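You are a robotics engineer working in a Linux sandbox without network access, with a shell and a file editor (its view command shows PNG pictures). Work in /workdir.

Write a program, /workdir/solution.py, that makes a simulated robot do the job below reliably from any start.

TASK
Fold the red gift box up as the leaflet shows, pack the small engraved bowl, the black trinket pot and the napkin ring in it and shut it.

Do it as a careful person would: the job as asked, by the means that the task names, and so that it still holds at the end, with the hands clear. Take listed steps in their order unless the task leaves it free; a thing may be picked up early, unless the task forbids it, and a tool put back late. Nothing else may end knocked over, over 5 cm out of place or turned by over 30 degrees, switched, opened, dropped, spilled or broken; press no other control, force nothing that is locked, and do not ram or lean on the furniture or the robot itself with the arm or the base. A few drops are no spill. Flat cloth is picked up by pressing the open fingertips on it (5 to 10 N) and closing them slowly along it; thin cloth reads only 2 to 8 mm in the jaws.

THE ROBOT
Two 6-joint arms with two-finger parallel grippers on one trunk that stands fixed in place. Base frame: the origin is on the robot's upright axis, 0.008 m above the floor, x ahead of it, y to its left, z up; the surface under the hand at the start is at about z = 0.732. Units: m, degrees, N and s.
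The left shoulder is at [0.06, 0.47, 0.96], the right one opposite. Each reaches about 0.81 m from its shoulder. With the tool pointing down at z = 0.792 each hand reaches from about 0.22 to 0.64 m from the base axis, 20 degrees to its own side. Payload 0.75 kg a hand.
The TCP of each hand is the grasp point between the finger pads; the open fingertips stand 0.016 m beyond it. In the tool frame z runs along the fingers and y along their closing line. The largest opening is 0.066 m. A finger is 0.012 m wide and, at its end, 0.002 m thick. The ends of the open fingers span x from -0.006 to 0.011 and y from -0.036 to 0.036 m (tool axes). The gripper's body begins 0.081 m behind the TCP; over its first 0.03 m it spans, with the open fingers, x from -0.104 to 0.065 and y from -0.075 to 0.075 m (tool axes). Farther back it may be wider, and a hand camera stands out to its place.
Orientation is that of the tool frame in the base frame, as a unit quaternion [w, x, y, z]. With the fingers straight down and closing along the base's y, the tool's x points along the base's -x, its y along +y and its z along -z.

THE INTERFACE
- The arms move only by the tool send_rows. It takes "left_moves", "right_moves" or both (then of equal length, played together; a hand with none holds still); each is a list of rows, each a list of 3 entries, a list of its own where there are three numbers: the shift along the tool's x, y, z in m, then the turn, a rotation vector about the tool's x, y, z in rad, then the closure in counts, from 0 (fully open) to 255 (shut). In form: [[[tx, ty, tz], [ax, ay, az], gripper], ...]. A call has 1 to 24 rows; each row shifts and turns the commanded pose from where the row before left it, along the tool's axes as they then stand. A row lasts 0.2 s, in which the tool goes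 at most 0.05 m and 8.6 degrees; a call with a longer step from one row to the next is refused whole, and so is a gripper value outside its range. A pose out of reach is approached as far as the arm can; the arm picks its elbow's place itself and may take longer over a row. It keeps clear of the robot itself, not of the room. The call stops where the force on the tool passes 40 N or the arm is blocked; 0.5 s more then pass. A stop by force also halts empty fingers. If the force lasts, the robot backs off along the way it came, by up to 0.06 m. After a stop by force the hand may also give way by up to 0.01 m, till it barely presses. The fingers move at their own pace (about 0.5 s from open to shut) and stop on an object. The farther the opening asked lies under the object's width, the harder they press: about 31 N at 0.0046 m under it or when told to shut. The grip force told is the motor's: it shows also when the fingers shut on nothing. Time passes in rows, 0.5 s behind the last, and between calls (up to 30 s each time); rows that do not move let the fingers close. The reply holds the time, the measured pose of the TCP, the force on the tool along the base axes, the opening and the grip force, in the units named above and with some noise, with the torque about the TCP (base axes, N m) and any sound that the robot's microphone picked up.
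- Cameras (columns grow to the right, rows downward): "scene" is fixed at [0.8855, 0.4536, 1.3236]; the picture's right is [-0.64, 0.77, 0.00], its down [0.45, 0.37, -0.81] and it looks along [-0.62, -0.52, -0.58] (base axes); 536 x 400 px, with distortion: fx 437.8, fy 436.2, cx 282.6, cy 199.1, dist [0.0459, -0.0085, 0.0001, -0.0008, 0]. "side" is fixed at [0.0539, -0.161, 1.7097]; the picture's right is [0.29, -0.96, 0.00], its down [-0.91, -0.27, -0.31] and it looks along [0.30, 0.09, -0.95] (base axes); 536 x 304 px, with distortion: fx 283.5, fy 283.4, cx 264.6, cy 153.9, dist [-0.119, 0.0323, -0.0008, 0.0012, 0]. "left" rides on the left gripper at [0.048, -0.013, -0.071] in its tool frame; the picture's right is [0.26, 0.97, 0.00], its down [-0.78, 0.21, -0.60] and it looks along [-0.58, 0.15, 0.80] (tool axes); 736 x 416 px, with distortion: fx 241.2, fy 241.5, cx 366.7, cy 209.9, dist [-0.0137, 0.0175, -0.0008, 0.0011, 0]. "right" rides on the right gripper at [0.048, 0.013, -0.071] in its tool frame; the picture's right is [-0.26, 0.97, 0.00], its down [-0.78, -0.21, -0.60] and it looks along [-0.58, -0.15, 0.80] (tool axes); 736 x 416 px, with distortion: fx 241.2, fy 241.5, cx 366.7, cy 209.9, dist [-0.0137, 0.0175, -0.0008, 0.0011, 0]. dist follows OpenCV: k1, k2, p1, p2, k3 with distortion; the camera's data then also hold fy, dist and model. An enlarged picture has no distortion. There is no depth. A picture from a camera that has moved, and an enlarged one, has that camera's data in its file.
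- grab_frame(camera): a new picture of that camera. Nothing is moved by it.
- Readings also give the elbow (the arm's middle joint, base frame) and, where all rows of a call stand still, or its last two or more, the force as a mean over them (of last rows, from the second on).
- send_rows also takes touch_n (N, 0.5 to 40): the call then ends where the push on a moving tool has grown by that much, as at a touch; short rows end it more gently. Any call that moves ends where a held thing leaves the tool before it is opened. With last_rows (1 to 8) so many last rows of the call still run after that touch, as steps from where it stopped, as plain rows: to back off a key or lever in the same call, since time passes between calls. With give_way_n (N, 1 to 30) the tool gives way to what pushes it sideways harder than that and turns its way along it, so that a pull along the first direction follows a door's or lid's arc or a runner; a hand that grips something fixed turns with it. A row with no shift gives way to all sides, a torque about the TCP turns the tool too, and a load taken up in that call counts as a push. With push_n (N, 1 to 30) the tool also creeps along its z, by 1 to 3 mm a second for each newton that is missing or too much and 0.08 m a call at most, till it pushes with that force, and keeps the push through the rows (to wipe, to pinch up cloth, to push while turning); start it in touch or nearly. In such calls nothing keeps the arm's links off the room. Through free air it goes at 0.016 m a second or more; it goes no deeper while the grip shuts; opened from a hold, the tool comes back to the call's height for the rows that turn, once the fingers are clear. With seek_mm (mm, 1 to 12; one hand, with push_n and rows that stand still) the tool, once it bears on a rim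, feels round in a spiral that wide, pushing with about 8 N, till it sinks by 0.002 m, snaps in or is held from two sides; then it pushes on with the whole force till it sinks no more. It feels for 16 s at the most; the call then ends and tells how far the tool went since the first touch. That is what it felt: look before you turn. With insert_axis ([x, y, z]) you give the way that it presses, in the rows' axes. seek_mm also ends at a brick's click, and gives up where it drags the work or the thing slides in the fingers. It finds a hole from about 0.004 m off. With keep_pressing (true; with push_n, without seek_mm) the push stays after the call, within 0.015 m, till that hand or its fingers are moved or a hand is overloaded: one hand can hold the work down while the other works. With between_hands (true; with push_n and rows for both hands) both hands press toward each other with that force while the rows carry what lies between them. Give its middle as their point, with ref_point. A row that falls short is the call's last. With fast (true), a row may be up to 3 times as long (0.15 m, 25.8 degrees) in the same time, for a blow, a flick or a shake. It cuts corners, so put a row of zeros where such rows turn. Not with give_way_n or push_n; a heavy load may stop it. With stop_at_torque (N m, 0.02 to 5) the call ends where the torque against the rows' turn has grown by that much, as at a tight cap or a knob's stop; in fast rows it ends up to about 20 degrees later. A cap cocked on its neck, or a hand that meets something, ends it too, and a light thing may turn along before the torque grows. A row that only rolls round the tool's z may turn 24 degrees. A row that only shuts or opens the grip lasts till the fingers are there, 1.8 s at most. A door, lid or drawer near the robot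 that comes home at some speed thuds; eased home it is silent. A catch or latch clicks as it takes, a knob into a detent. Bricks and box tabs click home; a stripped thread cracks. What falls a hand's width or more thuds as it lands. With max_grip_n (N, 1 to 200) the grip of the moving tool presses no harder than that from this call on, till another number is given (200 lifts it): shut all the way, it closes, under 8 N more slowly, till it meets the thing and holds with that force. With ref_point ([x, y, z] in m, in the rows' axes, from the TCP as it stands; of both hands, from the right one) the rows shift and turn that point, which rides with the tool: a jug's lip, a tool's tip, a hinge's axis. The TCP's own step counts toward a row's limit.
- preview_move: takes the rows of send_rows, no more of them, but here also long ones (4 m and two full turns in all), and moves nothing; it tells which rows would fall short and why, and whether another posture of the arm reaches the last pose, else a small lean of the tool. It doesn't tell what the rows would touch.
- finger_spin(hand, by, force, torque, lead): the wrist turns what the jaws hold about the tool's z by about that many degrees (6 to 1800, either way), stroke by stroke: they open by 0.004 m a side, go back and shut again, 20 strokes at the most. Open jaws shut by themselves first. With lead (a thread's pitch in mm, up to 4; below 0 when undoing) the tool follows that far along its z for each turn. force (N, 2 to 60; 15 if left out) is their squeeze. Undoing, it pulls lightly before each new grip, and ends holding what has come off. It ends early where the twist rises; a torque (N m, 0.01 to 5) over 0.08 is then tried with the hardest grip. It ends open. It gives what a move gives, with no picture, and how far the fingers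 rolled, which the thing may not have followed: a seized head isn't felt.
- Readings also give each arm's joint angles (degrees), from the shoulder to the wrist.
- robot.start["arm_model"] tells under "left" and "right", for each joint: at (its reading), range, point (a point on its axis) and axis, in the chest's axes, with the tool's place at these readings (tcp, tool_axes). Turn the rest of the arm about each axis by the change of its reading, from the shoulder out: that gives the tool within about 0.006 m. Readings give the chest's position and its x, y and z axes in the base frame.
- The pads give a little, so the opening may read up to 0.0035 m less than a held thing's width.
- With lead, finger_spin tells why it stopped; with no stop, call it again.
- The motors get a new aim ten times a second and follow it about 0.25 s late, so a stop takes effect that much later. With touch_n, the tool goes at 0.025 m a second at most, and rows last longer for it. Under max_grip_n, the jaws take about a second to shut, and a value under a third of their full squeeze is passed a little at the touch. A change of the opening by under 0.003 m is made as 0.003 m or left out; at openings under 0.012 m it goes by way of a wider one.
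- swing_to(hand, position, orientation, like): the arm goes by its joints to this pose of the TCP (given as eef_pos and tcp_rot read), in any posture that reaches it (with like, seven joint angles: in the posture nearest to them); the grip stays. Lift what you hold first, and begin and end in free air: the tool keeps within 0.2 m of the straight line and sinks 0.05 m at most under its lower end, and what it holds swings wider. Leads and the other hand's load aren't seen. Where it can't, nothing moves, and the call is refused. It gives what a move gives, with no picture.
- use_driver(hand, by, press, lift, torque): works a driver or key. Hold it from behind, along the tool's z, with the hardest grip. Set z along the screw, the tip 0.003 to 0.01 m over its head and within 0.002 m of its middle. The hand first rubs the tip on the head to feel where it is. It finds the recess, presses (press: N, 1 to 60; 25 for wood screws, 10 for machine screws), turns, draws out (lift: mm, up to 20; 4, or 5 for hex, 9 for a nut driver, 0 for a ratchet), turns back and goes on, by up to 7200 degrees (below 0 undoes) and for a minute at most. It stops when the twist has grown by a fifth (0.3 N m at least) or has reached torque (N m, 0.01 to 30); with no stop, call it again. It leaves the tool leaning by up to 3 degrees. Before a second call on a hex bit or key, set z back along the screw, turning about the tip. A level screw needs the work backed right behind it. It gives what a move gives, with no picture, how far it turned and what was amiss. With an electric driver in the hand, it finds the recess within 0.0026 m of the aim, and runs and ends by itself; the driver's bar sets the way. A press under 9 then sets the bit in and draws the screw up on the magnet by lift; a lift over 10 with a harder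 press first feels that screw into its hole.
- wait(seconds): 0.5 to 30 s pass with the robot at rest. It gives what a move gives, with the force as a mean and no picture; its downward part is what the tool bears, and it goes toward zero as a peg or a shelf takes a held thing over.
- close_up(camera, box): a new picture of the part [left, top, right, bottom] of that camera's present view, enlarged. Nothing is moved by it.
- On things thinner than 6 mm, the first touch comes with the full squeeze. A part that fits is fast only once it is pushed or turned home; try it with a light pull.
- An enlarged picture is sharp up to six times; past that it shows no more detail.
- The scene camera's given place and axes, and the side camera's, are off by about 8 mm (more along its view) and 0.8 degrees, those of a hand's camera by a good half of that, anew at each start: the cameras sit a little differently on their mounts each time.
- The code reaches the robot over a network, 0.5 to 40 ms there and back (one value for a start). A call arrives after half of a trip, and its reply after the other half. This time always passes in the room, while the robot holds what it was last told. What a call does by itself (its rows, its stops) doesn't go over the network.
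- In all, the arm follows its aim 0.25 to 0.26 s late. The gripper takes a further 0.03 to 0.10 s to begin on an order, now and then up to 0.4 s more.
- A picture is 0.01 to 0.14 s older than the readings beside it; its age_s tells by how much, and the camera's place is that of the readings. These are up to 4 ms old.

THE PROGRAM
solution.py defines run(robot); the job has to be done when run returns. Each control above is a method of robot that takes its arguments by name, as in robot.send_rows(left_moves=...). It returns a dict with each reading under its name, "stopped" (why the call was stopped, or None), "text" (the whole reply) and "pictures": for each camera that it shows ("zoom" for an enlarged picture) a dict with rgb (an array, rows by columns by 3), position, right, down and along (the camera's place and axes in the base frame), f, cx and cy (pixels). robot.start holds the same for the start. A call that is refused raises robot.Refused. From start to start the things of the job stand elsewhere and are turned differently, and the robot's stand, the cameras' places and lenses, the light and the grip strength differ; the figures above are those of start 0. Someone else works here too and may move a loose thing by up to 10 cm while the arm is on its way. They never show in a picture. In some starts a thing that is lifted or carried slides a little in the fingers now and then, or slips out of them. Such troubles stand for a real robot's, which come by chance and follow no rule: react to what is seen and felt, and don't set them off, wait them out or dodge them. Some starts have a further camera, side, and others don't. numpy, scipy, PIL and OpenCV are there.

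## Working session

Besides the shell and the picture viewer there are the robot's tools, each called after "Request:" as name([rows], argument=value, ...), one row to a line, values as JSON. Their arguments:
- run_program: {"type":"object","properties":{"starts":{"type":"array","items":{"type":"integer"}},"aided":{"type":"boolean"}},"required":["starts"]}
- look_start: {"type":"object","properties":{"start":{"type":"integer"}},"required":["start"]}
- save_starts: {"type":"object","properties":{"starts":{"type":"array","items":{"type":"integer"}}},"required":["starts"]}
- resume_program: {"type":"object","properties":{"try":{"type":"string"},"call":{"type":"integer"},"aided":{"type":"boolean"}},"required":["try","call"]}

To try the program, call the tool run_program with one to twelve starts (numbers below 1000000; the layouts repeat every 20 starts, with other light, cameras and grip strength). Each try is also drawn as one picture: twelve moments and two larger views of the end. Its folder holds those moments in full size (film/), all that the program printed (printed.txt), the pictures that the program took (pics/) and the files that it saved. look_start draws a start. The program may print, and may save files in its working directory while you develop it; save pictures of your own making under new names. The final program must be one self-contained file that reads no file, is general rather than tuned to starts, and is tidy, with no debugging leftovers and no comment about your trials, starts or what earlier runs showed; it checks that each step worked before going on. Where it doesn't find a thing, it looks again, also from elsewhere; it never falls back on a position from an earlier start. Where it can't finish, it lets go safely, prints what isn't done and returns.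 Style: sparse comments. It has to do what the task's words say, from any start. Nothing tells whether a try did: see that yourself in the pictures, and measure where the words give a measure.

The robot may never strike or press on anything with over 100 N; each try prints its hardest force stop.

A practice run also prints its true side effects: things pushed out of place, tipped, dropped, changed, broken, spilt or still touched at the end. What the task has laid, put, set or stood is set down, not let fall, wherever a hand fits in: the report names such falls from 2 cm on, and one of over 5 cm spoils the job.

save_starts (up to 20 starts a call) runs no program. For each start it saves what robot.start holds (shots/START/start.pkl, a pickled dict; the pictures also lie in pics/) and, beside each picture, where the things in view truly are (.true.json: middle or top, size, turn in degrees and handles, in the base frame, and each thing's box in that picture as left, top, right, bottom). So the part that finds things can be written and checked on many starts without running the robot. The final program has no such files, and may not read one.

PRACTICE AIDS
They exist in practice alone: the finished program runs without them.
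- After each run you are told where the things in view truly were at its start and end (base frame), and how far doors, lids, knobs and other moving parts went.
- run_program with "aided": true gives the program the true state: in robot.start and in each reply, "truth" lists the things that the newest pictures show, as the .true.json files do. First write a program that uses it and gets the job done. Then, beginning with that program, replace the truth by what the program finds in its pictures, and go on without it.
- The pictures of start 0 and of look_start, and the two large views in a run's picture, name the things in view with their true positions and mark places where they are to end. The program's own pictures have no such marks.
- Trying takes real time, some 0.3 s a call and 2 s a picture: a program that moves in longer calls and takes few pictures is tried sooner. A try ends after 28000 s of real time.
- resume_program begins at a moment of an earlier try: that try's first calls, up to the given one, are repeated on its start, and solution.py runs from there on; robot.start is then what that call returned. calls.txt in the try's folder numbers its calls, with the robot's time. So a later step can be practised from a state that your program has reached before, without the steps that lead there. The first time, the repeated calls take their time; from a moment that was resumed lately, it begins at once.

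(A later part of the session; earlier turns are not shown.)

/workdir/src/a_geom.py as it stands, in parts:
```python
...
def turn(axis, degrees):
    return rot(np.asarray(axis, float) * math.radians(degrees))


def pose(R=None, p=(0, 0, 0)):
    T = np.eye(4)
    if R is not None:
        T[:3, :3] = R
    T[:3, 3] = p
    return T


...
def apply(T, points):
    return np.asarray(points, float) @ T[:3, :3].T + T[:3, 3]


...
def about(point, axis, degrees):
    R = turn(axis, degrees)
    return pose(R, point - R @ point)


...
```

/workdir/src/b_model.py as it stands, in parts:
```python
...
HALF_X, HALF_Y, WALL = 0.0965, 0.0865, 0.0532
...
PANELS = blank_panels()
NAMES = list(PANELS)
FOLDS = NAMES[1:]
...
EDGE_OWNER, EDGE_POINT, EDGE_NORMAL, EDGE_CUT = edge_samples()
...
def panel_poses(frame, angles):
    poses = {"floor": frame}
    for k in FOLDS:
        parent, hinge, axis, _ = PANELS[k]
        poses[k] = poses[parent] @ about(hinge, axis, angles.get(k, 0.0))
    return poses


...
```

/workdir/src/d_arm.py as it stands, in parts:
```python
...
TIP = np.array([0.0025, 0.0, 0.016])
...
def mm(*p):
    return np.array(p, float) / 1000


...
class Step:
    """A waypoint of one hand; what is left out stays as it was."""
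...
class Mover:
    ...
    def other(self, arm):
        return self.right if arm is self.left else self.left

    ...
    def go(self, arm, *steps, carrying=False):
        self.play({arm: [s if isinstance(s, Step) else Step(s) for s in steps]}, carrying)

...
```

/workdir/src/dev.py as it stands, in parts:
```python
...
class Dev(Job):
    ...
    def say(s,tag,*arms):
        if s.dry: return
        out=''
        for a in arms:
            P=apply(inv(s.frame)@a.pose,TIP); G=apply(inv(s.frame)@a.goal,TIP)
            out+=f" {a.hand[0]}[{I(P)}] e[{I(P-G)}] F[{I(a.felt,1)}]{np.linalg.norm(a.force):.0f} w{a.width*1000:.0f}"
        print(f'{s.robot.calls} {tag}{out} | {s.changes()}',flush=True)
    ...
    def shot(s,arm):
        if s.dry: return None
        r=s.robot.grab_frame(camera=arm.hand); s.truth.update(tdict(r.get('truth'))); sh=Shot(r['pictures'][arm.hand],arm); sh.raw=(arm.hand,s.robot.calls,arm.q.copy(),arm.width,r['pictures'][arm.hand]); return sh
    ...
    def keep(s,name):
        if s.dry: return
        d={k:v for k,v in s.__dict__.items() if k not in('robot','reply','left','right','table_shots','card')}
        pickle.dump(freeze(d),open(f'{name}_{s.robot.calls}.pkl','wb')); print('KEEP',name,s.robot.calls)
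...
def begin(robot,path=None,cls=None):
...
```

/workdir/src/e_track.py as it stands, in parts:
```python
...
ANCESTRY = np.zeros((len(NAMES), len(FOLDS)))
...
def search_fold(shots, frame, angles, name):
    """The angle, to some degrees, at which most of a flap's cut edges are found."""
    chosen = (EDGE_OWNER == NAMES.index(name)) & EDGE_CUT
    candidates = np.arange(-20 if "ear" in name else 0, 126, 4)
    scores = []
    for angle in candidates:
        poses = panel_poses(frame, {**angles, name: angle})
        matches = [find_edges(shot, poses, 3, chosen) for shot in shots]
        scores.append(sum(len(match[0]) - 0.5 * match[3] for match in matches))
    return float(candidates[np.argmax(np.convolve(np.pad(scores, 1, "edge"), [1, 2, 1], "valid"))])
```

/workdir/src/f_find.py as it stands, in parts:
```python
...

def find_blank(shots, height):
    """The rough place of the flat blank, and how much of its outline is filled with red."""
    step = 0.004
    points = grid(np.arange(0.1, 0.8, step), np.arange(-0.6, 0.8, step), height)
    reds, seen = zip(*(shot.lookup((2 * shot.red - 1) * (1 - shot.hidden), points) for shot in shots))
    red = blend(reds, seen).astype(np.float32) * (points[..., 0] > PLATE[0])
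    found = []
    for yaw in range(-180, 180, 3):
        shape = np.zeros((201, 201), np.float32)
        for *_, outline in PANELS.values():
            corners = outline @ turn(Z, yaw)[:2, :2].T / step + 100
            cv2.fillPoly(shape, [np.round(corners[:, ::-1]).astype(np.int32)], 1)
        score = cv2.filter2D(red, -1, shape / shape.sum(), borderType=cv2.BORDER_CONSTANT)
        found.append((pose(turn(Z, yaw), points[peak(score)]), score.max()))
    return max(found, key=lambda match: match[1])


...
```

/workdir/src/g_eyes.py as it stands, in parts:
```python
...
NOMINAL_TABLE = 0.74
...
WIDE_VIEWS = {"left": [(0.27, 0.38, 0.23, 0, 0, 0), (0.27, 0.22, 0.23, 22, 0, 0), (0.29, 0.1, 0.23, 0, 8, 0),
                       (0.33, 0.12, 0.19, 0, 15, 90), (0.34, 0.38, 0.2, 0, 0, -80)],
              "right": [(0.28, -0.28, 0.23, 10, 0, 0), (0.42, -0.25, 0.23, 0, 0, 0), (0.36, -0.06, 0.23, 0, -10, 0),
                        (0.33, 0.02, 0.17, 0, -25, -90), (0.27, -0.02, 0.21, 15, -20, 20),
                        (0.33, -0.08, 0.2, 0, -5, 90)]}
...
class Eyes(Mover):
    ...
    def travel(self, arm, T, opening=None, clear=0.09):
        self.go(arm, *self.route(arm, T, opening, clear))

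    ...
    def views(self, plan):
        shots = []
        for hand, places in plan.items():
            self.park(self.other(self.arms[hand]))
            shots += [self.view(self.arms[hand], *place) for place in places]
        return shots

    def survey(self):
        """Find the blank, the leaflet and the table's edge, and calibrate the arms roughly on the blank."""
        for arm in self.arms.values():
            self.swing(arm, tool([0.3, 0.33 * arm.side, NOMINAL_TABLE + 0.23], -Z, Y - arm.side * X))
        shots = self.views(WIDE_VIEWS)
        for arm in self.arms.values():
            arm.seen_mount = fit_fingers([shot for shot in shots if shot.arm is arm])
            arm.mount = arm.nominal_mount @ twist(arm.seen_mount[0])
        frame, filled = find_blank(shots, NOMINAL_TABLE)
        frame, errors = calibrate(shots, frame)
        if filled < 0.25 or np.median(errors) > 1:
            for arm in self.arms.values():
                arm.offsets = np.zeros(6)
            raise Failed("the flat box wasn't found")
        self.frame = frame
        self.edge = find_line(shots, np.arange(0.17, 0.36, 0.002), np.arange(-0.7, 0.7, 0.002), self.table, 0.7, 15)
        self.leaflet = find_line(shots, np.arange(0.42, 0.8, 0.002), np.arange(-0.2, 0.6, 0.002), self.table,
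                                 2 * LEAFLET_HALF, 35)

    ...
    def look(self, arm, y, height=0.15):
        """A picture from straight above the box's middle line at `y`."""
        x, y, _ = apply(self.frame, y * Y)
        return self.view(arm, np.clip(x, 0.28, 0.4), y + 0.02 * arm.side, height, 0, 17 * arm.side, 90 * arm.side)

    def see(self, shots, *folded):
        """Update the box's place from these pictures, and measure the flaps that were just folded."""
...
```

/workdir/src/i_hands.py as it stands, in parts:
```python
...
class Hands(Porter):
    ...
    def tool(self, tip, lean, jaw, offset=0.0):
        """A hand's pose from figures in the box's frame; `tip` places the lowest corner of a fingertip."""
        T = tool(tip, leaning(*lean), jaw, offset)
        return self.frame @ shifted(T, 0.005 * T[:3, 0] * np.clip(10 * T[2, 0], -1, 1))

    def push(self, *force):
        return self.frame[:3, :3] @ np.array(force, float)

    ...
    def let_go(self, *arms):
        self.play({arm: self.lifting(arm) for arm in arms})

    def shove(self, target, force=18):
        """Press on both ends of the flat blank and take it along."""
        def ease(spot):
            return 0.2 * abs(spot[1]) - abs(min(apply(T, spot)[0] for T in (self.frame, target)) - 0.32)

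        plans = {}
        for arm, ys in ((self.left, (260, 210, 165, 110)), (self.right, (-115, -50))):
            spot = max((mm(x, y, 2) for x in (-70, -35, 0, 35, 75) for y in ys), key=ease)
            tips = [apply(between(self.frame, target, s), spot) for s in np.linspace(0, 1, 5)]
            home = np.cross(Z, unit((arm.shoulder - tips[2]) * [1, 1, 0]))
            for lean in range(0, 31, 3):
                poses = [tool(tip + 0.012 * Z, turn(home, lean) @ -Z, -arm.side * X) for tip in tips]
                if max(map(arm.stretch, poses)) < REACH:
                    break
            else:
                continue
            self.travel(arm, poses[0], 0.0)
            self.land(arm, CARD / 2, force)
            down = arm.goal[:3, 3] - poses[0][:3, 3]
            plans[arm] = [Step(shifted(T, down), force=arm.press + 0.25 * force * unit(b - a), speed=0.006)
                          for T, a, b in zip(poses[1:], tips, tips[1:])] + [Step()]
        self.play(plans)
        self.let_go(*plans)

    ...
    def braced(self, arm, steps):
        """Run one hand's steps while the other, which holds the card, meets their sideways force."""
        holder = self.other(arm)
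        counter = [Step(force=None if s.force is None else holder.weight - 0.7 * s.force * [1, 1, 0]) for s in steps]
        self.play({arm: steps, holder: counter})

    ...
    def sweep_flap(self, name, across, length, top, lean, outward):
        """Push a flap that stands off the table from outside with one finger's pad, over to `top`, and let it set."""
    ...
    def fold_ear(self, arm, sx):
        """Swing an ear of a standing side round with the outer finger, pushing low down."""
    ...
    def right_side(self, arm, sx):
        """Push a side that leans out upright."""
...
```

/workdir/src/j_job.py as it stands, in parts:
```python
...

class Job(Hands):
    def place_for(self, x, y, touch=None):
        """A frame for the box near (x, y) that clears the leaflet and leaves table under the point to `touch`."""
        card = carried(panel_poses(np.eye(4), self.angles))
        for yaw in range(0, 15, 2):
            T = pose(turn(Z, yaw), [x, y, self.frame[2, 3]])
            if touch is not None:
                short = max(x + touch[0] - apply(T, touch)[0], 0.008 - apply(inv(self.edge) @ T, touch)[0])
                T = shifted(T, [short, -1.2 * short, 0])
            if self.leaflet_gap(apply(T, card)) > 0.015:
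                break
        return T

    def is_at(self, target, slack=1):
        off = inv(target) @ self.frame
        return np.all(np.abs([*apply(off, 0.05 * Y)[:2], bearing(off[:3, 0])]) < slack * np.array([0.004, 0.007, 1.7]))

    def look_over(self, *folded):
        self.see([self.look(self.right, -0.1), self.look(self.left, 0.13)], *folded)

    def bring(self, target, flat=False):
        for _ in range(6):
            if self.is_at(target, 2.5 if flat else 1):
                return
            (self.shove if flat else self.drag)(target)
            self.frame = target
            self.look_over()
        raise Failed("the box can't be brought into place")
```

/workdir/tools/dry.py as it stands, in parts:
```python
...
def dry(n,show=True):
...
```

Request:
run_program(starts=[100,102,119], aided=true)

```text
start 100: the program ran to its end; ended at 223 s after 120 calls; force stops 0; side effects: none; picture: runs/069_start100/film.png
truly, at the start (base frame, m): red gift box middle [0.295, 0.002, 0.733], turned -30.0 degrees; small engraved bowl middle [0.301, -0.364, 0.745], turned 70.0 degrees; red gift box inside top [0.295, 0.003, 0.735], turned -30.0 degrees; black trinket pot middle [0.313, -0.259, 0.744], turned -58.0 degrees; napkin ring middle [0.485, -0.27, 0.744], turned -1.0 degrees; red gift box back wall middle [0.351, 0.1, 0.733], turned to -0.0 degrees (shut 90.0, open 0.0); red gift box right side middle [0.401, -0.06, 0.733], turned to 0.0 degrees (shut 90.0, open 0.0); red gift box right back ear middle [0.457, 0.038, 0.733], turned to 0.0 degrees (shut 90.0, open 0.0); red gift box left side middle [0.188, 0.063, 0.733], turned to 0.0 degrees (shut 90.0, open 0.0); red gift box left back ear middle [0.244, 0.161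, 0.733], turned to 0.0 degrees (shut 90.0, open 0.0); red gift box lid middle [0.405, 0.193, 0.733], turned to 0.0 degrees (shut 90.0, open 0.0); red gift box front wall middle [0.238, -0.096, 0.733], turned to -0.0 degrees (shut 90.0, open 0.0); red gift box right lid wing middle [0.504, 0.14, 0.733], turned to 0.0 degrees (shut 90.0, open 0.0); red gift box right front ear middle [0.345, -0.157, 0.733], turned to -0.0 degrees (shut 90.0, open 0.0); red gift box wall top middle [0.223, -0.122, 0.733], turned to -0.0 degrees (shut 90.0, open 0.0); red gift box inner wall middle [0.208, -0.148, 0.733], turned to -0.0 degrees (shut 90.0, open 0.0)
truly, at the end (base frame, m): red gift box middle [0.34, 0.058, 0.734], turned -1.0 degrees; small engraved bowl middle [0.301, -0.364, 0.745], turned 70.0 degrees; red gift box inside top [0.34, 0.059, 0.735], turned -1.0 degrees; black trinket pot middle [0.393, -0.392, 0.744], turned -58.0 degrees; napkin ring middle [0.485, -0.372, 0.744], turned -1.0 degrees; red gift box front wall middle [0.338, -0.056, 0.733], turned to 0.0 degrees (shut 90.0, open 0.0); red gift box wall top middle [0.337, -0.085, 0.734], turned to 0.2 degrees (shut 90.0, open 0.0); red gift box inner wall middle [0.337, -0.115, 0.734], turned to -0.0 degrees (shut 90.0, open 0.0); red gift box left front ear middle [0.215, -0.052, 0.734], turned to 0.0 degrees (shut 90.0, open 0.0); red gift box right front ear middle [0.461, -0.057, 0.734], turned to 0.1 degrees (shut 90.0, open 0.0); red gift box left side middle [0.217, 0.06, 0.734], turned to 0.0 degrees (shut 90.0, open 0.0); red gift box lid flap middle [0.346, 0.382, 0.734], turned to 0.1 degrees (shut 90.0, open 0.0); red gift box right side middle [0.463, 0.055, 0.734], turned to 0.0 degrees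 (shut 90.0, open 0.0); red gift box lid middle [0.344, 0.279, 0.733], turned to 0.0 degrees (shut 90.0, open 0.0); red gift box left lid wing middle [0.231, 0.285, 0.734], turned to 0.1 degrees (shut 90.0, open 0.0); red gift box back wall middle [0.342, 0.171, 0.734], turned to -0.0 degrees (shut 90.0, open 0.0)
truly, parts that move: red gift box back wall turns from 90 (shut) to 0 (open) degrees: -0 at the start, -0.1 to -0 on the way, -0 at the end; red gift box right side turns from 90 (shut) to 0 (open) degrees: 0 at the start, 0 to 0 on the way, 0 at the end; red gift box right back ear turns from 90 (shut) to 0 (open) degrees: 0 at the start, 0 to 0 on the way, -0 at the end; red gift box left side turns from 90 (shut) to 0 (open) degrees: 0 at the start, 0 to 0 on the way, 0 at the end; red gift box left back ear turns from 90 (shut) to 0 (open) degrees: 0 at the start, 0 to 0 on the way, -0 at the end; red gift box lid turns from 90 (shut) to 0 (open) degrees: 0 at the start, 0 to 0 on the way, 0 at the end; red gift box front wall turns from 90 (shut) to 0 (open) degrees: -0 at the start, -0 to -0 on the way, 0 at the end; red gift box right lid wing turns from 90 (shut) to 0 (open) degrees: 0 at the start, 0 to 0.1 on the way, 0.1 at the end
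28 survey 299,5,732y-30 edge 184,434,730y-2 leaf 596,66,730y-8 | bowl=301,-364,745 box=295,2,733y-30 pot=313,-259,744 ring=485,-270,744
41 pick r[300,-145,2] e[-1,-1,-2] F[0,0,-4]4 w42 | 
45 put 492,-370,730 | ring=485,-372,744
51 pick r[145,-220,2] e[0,0,-2] F[-1,-1,-2]3 w52 | pot=313,-258,744
55 put 398,-390,730 | pot=393,-392,744
KEEP a 61
target 341,56,733y-0
67 end l[-152,281,2] e[-7,2,0] F[-3,-2,-17]17 w0 r[132,5,-2] e[-3,-3,-3] F[3,0,-3]33 w0 | box=343,57,734y-4
72 see 0.97 347,61,732y-3  | box=343,58,734y-4
77 end l[-54,260,2] e[-3,4,0] F[-3,-2,-22]16 w0 r[-35,-117,0] e[-5,1,-2] F[4,-4,-17]21 w0 | box=341,58,734y-2
82 see 0.97 344,61,732y-2  | 
87 end l[-42,261,1] e[-1,3,0] F[-5,-1,-12]17 w0 r[-38,-116,0] e[-6,0,-2] F[5,-3,-11]23 w0 | box=340,58,734y-1
92 see 0.97 343,61,732y-1  | 
120 fine 343,63,732y-0 | 
KEEP b 120

start 102: the program crashed; ended at 163 s after 87 calls; force stops 1, the hardest at 40 N; side effects: bx box front is still touched; bx box lid is still touched; picture: runs/069_start102/film.png
truly, at the start (base frame, m): red gift box middle [0.28, 0.073, 0.733], turned 25.0 degrees; small engraved bowl middle [0.276, -0.232, 0.744], turned -70.0 degrees; red gift box inside top [0.28, 0.074, 0.735], turned 25.0 degrees; black trinket pot middle [0.346, -0.168, 0.744], turned -177.0 degrees; napkin ring middle [0.534, -0.166, 0.744], turned -121.0 degrees; red gift box inner wall middle [0.354, -0.083, 0.733], turned to -0.0 degrees (shut 90.0, open 0.0); red gift box right side middle [0.391, 0.126, 0.733], turned to 0.0 degrees (shut 90.0, open 0.0); red gift box wall top middle [0.342, -0.056, 0.733], turned to -0.0 degrees (shut 90.0, open 0.0); red gift box right front ear middle [0.44, 0.024, 0.733], turned to -0.0 degrees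 (shut 90.0, open 0.0); red gift box right back ear middle [0.343, 0.227, 0.733], turned to 0.0 degrees (shut 90.0, open 0.0); red gift box front wall middle [0.329, -0.029, 0.733], turned to -0.0 degrees (shut 90.0, open 0.0); red gift box back wall middle [0.232, 0.175, 0.733], turned to -0.0 degrees (shut 90.0, open 0.0); red gift box left front ear middle [0.218, -0.082, 0.733], turned to -0.0 degrees (shut 90.0, open 0.0); red gift box left side middle [0.169, 0.02, 0.733], turned to 0.0 degrees (shut 90.0, open 0.0); red gift box right lid wing middle [0.285, 0.324, 0.733], turned to 0.0 degrees (shut 90.0, open 0.0); red gift box lid middle [0.185, 0.273, 0.733], turned to -0.0 degrees (shut 90.0, open 0.0)
truly, at the end (base frame, m): red gift box middle [0.34, 0.051, 0.733], turned 4.0 degrees; small engraved bowl middle [0.323, -0.369, 0.744], turned -74.0 degrees; red gift box inside top [0.34, 0.053, 0.735], turned 4.0 degrees; black trinket pot middle [0.42, -0.371, 0.744], turned -177.0 degrees; napkin ring middle [0.538, -0.372, 0.744], turned -122.0 degrees; red gift box front wall middle [0.349, -0.062, 0.733], turned to 0.0 degrees (shut 90.0, open 0.0); red gift box lid middle [0.324, 0.272, 0.733], turned to 0.0 degrees (shut 90.0, open 0.0); red gift box wall top middle [0.351, -0.092, 0.733], turned to 0.2 degrees (shut 90.0, open 0.0); red gift box lid flap middle [0.317, 0.375, 0.733], turned to 0.1 degrees (shut 90.0, open 0.0); red gift box inner wall middle [0.353, -0.121, 0.733], turned to -0.0 degrees (shut 90.0, open 0.0); red gift box left front ear middle [0.226, -0.07, 0.733], turned to 0.0 degrees (shut 90.0, open 0.0); red gift box right lid wing middle [0.436, 0.283, 0.733], turned to 0.1 degrees (shut 90.0, open 0.0); red gift box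 left lid wing middle [0.212, 0.267, 0.733], turned to 0.1 degrees (shut 90.0, open 0.0); red gift box left side middle [0.218, 0.042, 0.733], turned to 0.0 degrees (shut 90.0, open 0.0); red gift box back wall middle [0.332, 0.164, 0.733], turned to -0.0 degrees (shut 90.0, open 0.0); red gift box right front ear middle [0.471, -0.052, 0.733], turned to 0.0 degrees (shut 90.0, open 0.0)
truly, parts that move: red gift box inner wall turns from 90 (shut) to 0 (open) degrees: -0 at the start, -0 to -0 on the way, -0 at the end; red gift box right side turns from 90 (shut) to 0 (open) degrees: 0 at the start, 0 to 0 on the way, 0 at the end; red gift box wall top turns from 90 (shut) to 0 (open) degrees: -0 at the start, -0 to 0.2 on the way, 0.2 at the end; red gift box right front ear turns from 90 (shut) to 0 (open) degrees: -0 at the start, -0 to -0 on the way, 0 at the end; red gift box right back ear turns from 90 (shut) to 0 (open) degrees: 0 at the start, 0 to 0 on the way, 0 at the end; red gift box front wall turns from 90 (shut) to 0 (open) degrees: -0 at the start, -0 to -0 on the way, 0 at the end; red gift box back wall turns from 90 (shut) to 0 (open) degrees: -0 at the start, -0 to -0 on the way, -0 at the end; red gift box left front ear turns from 90 (shut) to 0 (open) degrees: -0 at the start, -0 to -0 on the way, 0 at the end
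28 survey 284,77,730y26 edge 218,-528,728y7 leaf 556,252,728y-8 | bowl=276,-232,744 box=280,73,733y25 pot=346,-168,744 ring=534,-166,744
41 pick r[-130,-290,8] e[-2,1,-1] F[0,0,2]2 w4 | bowl=272,-228,746t7
45 put 330,-370,728 | bowl=323,-369,744
51 pick r[126,-325,5] e[1,1,0] F[-1,-1,5]9 w44 | ring=535,-165,744
55 put 540,-370,728 | ring=538,-372,744
61 pick r[-46,-244,3] e[1,0,-1] F[0,-1,-5]4 w52 | pot=346,-167,744
65 put 426,-370,728 | pot=420,-371,744
KEEP a 71
target 341,55,733y-1
77 end l[155,27,0] e[-8,2,-2] F[5,-1,1]34 w0 r[-4,-157,-1] e[-2,-12,-2] F[1,0,-16]13 w0 | box=339,51,733y5
82 see 0.97 342,55,730y5  | 
STOP stopped in row 6 (left hand): the force on the tool passed its limit at 40 N (the readings are from after the 
Traceback (most recent call last):
  File "solution.py", line 1327, in run
    s.shove(T); s.frame=T if s.dry else G@trueframe(s.truth); s.frame[2,3]=z; s.look_over()
    ~~~~~~~^^^
  File "solution.py", line 1075, in shove
    self.play(plans)
    ~~~~~~~~~^^^^^^^
  File "solution.py", line 441, in play
    raise Failed(stop or "a pose was out of reach")
<run_path>.Failed: stopped in row 6 (left hand): the force on the tool passed its limit at 40 N (the readings are from after the stop); the commanded pose is now the measured one

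start 119: the program ran to its end; ended at 249 s after 132 calls; force stops 0; side effects: none; picture: runs/069_start119/film.png
truly, at the start (base frame, m): red gift box middle [0.258, 0.208, 0.735], turned 4.0 degrees; small engraved bowl middle [0.463, -0.005, 0.745], turned -161.0 degrees; red gift box inside top [0.257, 0.21, 0.736], turned 4.0 degrees; black trinket pot middle [0.371, -0.173, 0.745], turned -134.0 degrees; napkin ring middle [0.316, -0.088, 0.745], turned 36.0 degrees; red gift box right side middle [0.38, 0.217, 0.735], turned to 0.0 degrees (shut 90.0, open 0.0); red gift box right front ear middle [0.389, 0.105, 0.735], turned to -0.0 degrees (shut 90.0, open 0.0); red gift box inner wall middle [0.271, 0.036, 0.735], turned to -0.0 degrees (shut 90.0, open 0.0); red gift box right back ear middle [0.372, 0.329, 0.735], turned to 0.0 degrees (shut 90.0, open 0.0); red gift box front wall middle [0.266, 0.095, 0.735], turned to -0.0 degrees (shut 90.0, open 0.0); red gift box wall top middle [0.268, 0.065, 0.735], turned to -0.0 degrees (shut 90.0, open 0.0); leaflet middle [0.646, 0.223, 0.866], turned -87.0 degrees; red gift box back wall middle [0.249, 0.321, 0.735], turned to -0.0 degrees (shut 90.0, open 0.0); red gift box left side middle [0.135, 0.199, 0.735], turned to 0.0 degrees (shut 90.0, open 0.0); red gift box right lid wing middle [0.353, 0.441, 0.735], turned to 0.0 degrees (shut 90.0, open 0.0); red gift box left front ear middle [0.143, 0.087, 0.735], turned to -0.0 degrees (shut 90.0, open 0.0)
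truly, at the end (base frame, m): red gift box middle [0.339, 0.052, 0.735], turned -2.0 degrees; small engraved bowl middle [0.306, -0.441, 0.745], turned -160.0 degrees; red gift box inside top [0.339, 0.054, 0.736], turned -2.0 degrees; black trinket pot middle [0.385, -0.393, 0.745], turned -133.0 degrees; napkin ring middle [0.481, -0.385, 0.745], turned 36.0 degrees; red gift box front wall middle [0.335, -0.061, 0.735], turned to 0.0 degrees (shut 90.0, open 0.0); red gift box wall top middle [0.333, -0.091, 0.735], turned to 0.1 degrees (shut 90.0, open 0.0); red gift box inner wall middle [0.332, -0.12, 0.735], turned to 0.2 degrees (shut 90.0, open 0.0); red gift box left front ear middle [0.212, -0.056, 0.735], turned to 0.0 degrees (shut 90.0, open 0.0); red gift box right front ear middle [0.457, -0.065, 0.735], turned to 0.0 degrees (shut 90.0, open 0.0); red gift box left side middle [0.215, 0.056, 0.735], turned to 0.0 degrees (shut 90.0, open 0.0); red gift box right side middle [0.462, 0.048, 0.735], turned to 0.0 degrees (shut 90.0, open 0.0); red gift box lid flap middle [0.35, 0.377, 0.735], turned to 0.1 degrees (shut 90.0, open 0.0); red gift box lid middle [0.346, 0.273, 0.735], turned to 0.0 degrees (shut 90.0, open 0.0); red gift box left lid wing middle [0.234, 0.281, 0.735], turned to 0.1 degrees (shut 90.0, open 0.0); red gift box back wall middle [0.342, 0.165, 0.735], turned to -0.0 degrees (shut 90.0, open 0.0)
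truly, parts that move: red gift box right side turns from 90 (shut) to 0 (open) degrees: 0 at the start, 0 to 0 on the way, 0 at the end; red gift box right front ear turns from 90 (shut) to 0 (open) degrees: -0 at the start, -0 to -0 on the way, 0 at the end; red gift box inner wall turns from 90 (shut) to 0 (open) degrees: -0 at the start, -0 to 0.2 on the way, 0.2 at the end; red gift box right back ear turns from 90 (shut) to 0 (open) degrees: 0 at the start, 0 to 0 on the way, 0 at the end; red gift box front wall turns from 90 (shut) to 0 (open) degrees: -0 at the start, -0 to -0 on the way, 0 at the end; red gift box wall top turns from 90 (shut) to 0 (open) degrees: -0 at the start, -0.1 to 0.1 on the way, 0.1 at the end; red gift box back wall turns from 90 (shut) to 0 (open) degrees: -0 at the start, -0 to -0 on the way, -0 at the end; red gift box left side turns from 90 (shut) to 0 (open) degrees: 0 at the start, 0 to 0 on the way, 0 at the end
28 survey 259,215,731y6 edge 188,-310,730y2 leaf 554,240,730y5 | bowl=463,-5,745 box=258,208,735y4 pot=371,-173,745 ring=316,-88,745
41 pick r[82,-389,5] e[0,-2,1] F[0,0,-2]3 w49 | pot=372,-174,745
45 put 404,-382,730 | pot=385,-393,745
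51 pick r[33,-296,5] e[-2,1,0] F[0,0,-2]8 w45 | ring=315,-88,745
55 put 506,-372,730 | ring=481,-385,745
61 pick r[182,-247,9] e[-1,1,0] F[0,0,0]9 w2 | bowl=462,0,748t7
66 put 330,-442,730 | bowl=306,-441,745
KEEP a 72
target 338,50,735y-2
79 end l[170,96,-1] e[-2,8,-2] F[0,-7,-8]29 w0 r[83,-286,-1] e[-8,-5,-4] F[3,-2,-5]15 w0 | box=333,74,735y-3
84 see 0.97 338,85,731y-1  | box=333,75,735y-3
89 end l[-34,239,1] e[-2,4,-1] F[-4,-8,0]29 w0 r[6,-146,-2] e[-2,-6,-4] F[2,-2,-12]15 w0 | box=339,53,735y-2
94 see 0.97 344,64,731y-0  | box=338,53,735y-2
99 end l[-38,260,1] e[-2,4,-1] F[-4,-6,-7]24 w0 r[-36,-122,-1] e[-2,-3,-3] F[1,-4,-5]15 w0 | box=339,52,735y-2
104 see 0.96 344,62,731y-0  | 
132 fine 348,62,732y-1 | 
KEEP b 132
```

```bash
cd /workdir && python3 - <<'E'
p='src/f_find.py'; t=open(p).read()
t=t.replace('''def find_blank(shots, height):
    """The rough place of the flat blank, and how much of its outline is filled with red."""''','''def find_box(shots, height, angles):
    """The rough place of the box, and how much of its outline from above is filled with red."""''')
t=t.replace('''        for *_, outline in PANELS.values():
            corners = outline @ turn(Z, yaw)[:2, :2].T / step + 100
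''','''        for name, T in panel_poses(pose(turn(Z, yaw)), angles).items():
            corners = (PANELS[name][3] @ T[:2, :2].T + T[:2, 3]) / step + 100
''')
open(p,'w').write(t)
p='src/g_eyes.py'; t=open(p).read()
t=t.replace('find_blank(shots, NOMINAL_TABLE)','find_box(shots, NOMINAL_TABLE, self.angles)')
t+='''
    def search(self):
        """Find the box anew, wherever it has got to."""
        shots = self.views({hand: places[:3] for hand, places in WIDE_VIEWS.items()})
        self.frame, _ = find_box(shots, self.frame[2, 3], self.angles)
        self.see(shots)
'''
open(p,'w').write(t)
p='src/e_track.py'; t=open(p).read()
t=t.replace("chosen = (EDGE_OWNER == NAMES.index(name)) & EDGE_CUT","chosen = ANCESTRY[EDGE_OWNER, FOLDS.index(name)] > 0").replace("a flap's cut edges","a flap's edges")
open(p,'w').write(t)
p='src/i_hands.py'; t=open(p).read()
t=t.replace('force=18):','force=13):').replace('0.25 * force * unit','0.35 * force * unit')
t+='''
    def roll_front(self):
        """Raise the front wall, roll the inner wall over it and pinch the two together at a tab."""
        arm = self.right

        def at(y, z, opening=0, lean=28, push=0, down=0):
            T = self.tool(mm(-53, y, z), ((lean - 28) / 3, -lean), Y, opening / 2000)
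            return Step(T, opening / 1000, self.push(0, push, -down), 0.004)

        self.travel(arm, at(-211, 1).T, 0.0, clear=0.04)
        self.braced(arm, [at(-199, 1, push=4), at(-190, 21, push=4), at(-175, 48, push=3), at(-133, 84, push=2),
                          at(-101, 93, push=2), at(-74, 93, push=1), at(-80, 76, push=1), at(-68, 73, 25, 20, 3),
                          at(-58, 66, 40, 15, 3, 2), at(-52, 54, 45, 12, 2, 4), at(-53, 40, 40, 8, 1, 4),
                          at(-58, 29, 32, 6, 0, 4), at(-56, 22, 36, 4, 0, 4), at(-62, 14, 36, 0, 0, 4)])
        self.grip(arm, 0.0)

    def seat_tabs(self):
        """Rock the pinched wall while drawing it down, till the tabs click into their slots."""
        arm, heard = self.right, self.clicks
        upright = arm.pose
        for i in range(8):
            tilt, squeeze = (-5, 4) if i % 2 else (8, 25)
            self.grip(arm, 0.0, squeeze)
            if self.clicks > heard:
                break
            T = about(apply(upright, TIP), self.frame[:3, 0], -tilt) @ upright
            self.go(arm, Step(T, force=-(5 + 1.5 * i) * Z, speed=0.004), Step())
        self.go(arm, Step(upright, force=np.zeros(3), speed=0.006))
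        self.grip(arm, 0.03)
'''
open(p,'w').write(t)
p='src/j_job.py'; t=open(p).read()
t=t.replace('class Job(Hands):','''# Flaps that are lifted off the table: where the right hand holds (mm) and how it leans, where along the edge the left
# hand works and the flap's length, that hand's leans, the first overbend, and the least angle that has to stay.
FLAPS = {"far_side": ((-55, 20), 30, 0.06, WALL, 12, 5, 150, 74),
         "near_side": ((55, 20), 30, 0.06, WALL, 0, 5, 150, 74),
         "near_wing": ((0, 170), 31, 0.265, 0.046, 10, 5, 150, 89),
         "far_wing": ((0, 180), 32, 0.265, 0.046, 10, 5, 150, 89),
         "tuck": ((0, 180), 32, 0.0, 0.0444, 0, 28, 130, 72)}


class Job(Hands):''')
t+='''
    def fold_flap(self, name):
        hold, hold_lean, across, length, lean, outward, top, least = FLAPS[name]
        view = 0.13 if "side" in name else 0.25
        self.look(self.left, view + 0.03)
        self.hold(self.right, hold, hold_lean)
        self.see([self.shot(self.left)])
        if self.angles[name] < 9:
            self.lift_flap(self.left, name, across, length)
        for _ in range(3):
            self.sweep_flap(name, across, length, top, lean, outward)
            self.see([self.look(self.left, view - 0.05 * ("side" in name))], name)
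            if not 50 < self.angles[name] < least:
                break
            top = min(168, top + 1.3 * (least + 4 - self.angles[name]))
        self.let_go(self.right)
        return self.angles[name] >= least

    def fold_ears(self, arm, least):
        end = "_back_ear" if arm is self.left else "_front_ear"
        ears = {"far" + end: 1, "near" + end: -1}
        self.hold(self.other(arm), (0, -45 * arm.side), 28, 18)
        self.see([self.look(arm, 0.07 * arm.side)], *ears)
        for name, sx in ears.items():
            if self.angles[name] < least:
                self.fold_ear(arm, sx)
        self.see([self.look(arm, 0.07 * arm.side)], *ears)
        self.let_go(self.other(arm))
        return min(self.angles[name] for name in ears) >= least

    def fold_front(self):
        heard = self.clicks
        self.hold(self.left, (5, 55), 28)
        self.see([self.look(self.right, -0.1)])
        for sx in (1, -1):
            self.right_side(self.right, sx)
        self.see([self.look(self.right, -0.1)])
        self.lift_flap(self.right, "top", -0.053, 0.059)
        self.roll_front()
        self.seat_tabs()
        self.let_go(self.left)
        for name in ("front", "top", "inner", "far_front_ear", "near_front_ear", "far_side", "near_side"):
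            self.angles[name], self.doubts[name] = 90.0, 0.3
        self.look_over()
        return self.clicks > heard
'''
open(p,'w').write(t)
p='tools/dry.py'; t=open(p).read(); t=t.replace('find_blank','find_box'); open(p,'w').write(t)
E
cat > src/x.py <<'E'
from dev import *  # BUILD-DROP
class D(Dev):
    def lift_flap(s,a,*r):
        try: super().lift_flap(a,*r)
        finally: s.say(f'lift {s.angles[r[0]]:.0f}')
    def rest(s,t): super().rest(t); s.say('rest')
    def roll_front(s): super().roll_front(); s.say('rolled',s.right); s.keep('e'); s.loud=1
    def grip(s,a,*r):
        super().grip(a,*r)
        if getattr(s,'loud',0): s.say(f'grip{r}',a)
def run(robot):
    s=begin(robot,'069_start100/b',cls=D); L,R=s.left,s.right
    if s.dry: s.survey(); s.frame=s.place_for(.345,.06)
    s.phase='fs'; s.fold_flap('far_side'); s.look_over()
    s.bring(s.place_for(.392,.02,mm(-155,60,0)))
    s.phase='ns'; s.fold_flap('near_side'); s.keep('c')
    s.phase='be'; s.fold_ears(L,75); s.look_over(); s.phase='fe'; s.fold_ears(R,80); s.keep('d')
    s.phase='f'; s.fold_front(); s.keep('f')
E
./b '[0,12]' | grep -v 'fing=.$'
```

```text
0 Traceback (most recent call last):
  File "/workdir/tools/dry.py", line 75, in dry
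    try: G['run'](m)
         ~~~~~~~~^^^
  File "solution.py", line 1411, in run
    s.bring(s.place_for(.392,.02,mm(-155,60,0)))
    ~~~~~~~^^^^^^^^^^^^^^^^^^^^^^^^^^^^^^^^^^^^^
  File "solution.py", line 1265, in bring
    raise Failed("the box can't be brought into place")
Failed: the box can't be brought into place

0 fs sweep_flap  : hands=21
0 rows 665
12 Traceback (most recent call last):
  File "/workdir/tools/dry.py", line 75, in dry
    try: G['run'](m)
         ~~~~~~~~^^^
  File "solution.py", line 1411, in run
    s.bring(s.place_for(.392,.02,mm(-155,60,0)))
    ~~~~~~~^^^^^^^^^^^^^^^^^^^^^^^^^^^^^^^^^^^^^
  File "solution.py", line 1265, in bring
    raise Failed("the box can't be brought into place")
Failed: the box can't be brought into place

12 fs view  : hands=26
12 fs sweep_flap  : hands=20
12 rows 661
```

```bash
cd /workdir && ls && wc -l src/* && cat b
```

```text
b
build.py
old
pics
runs
shots
solution.py
src
start0
tools
  114 src/a_geom.py
   92 src/b_model.py
   69 src/c_vision.py
  225 src/d_arm.py
   84 src/dev.py
  197 src/e_track.py
   86 src/f_find.py
  143 src/g_eyes.py
  101 src/h_items.py
  207 src/i_hands.py
   85 src/j_job.py
   18 src/x.py
   24 src/x_close.py
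   42 src/x_lid.py
   31 src/x_survey.py
 1518 total
#!/bin/sh
cd /workdir && python3 build.py a_geom b_model c_vision d_arm e_track f_find g_eyes h_items i_hands j_job dev x && python3 tools/dry.py "$@"
```

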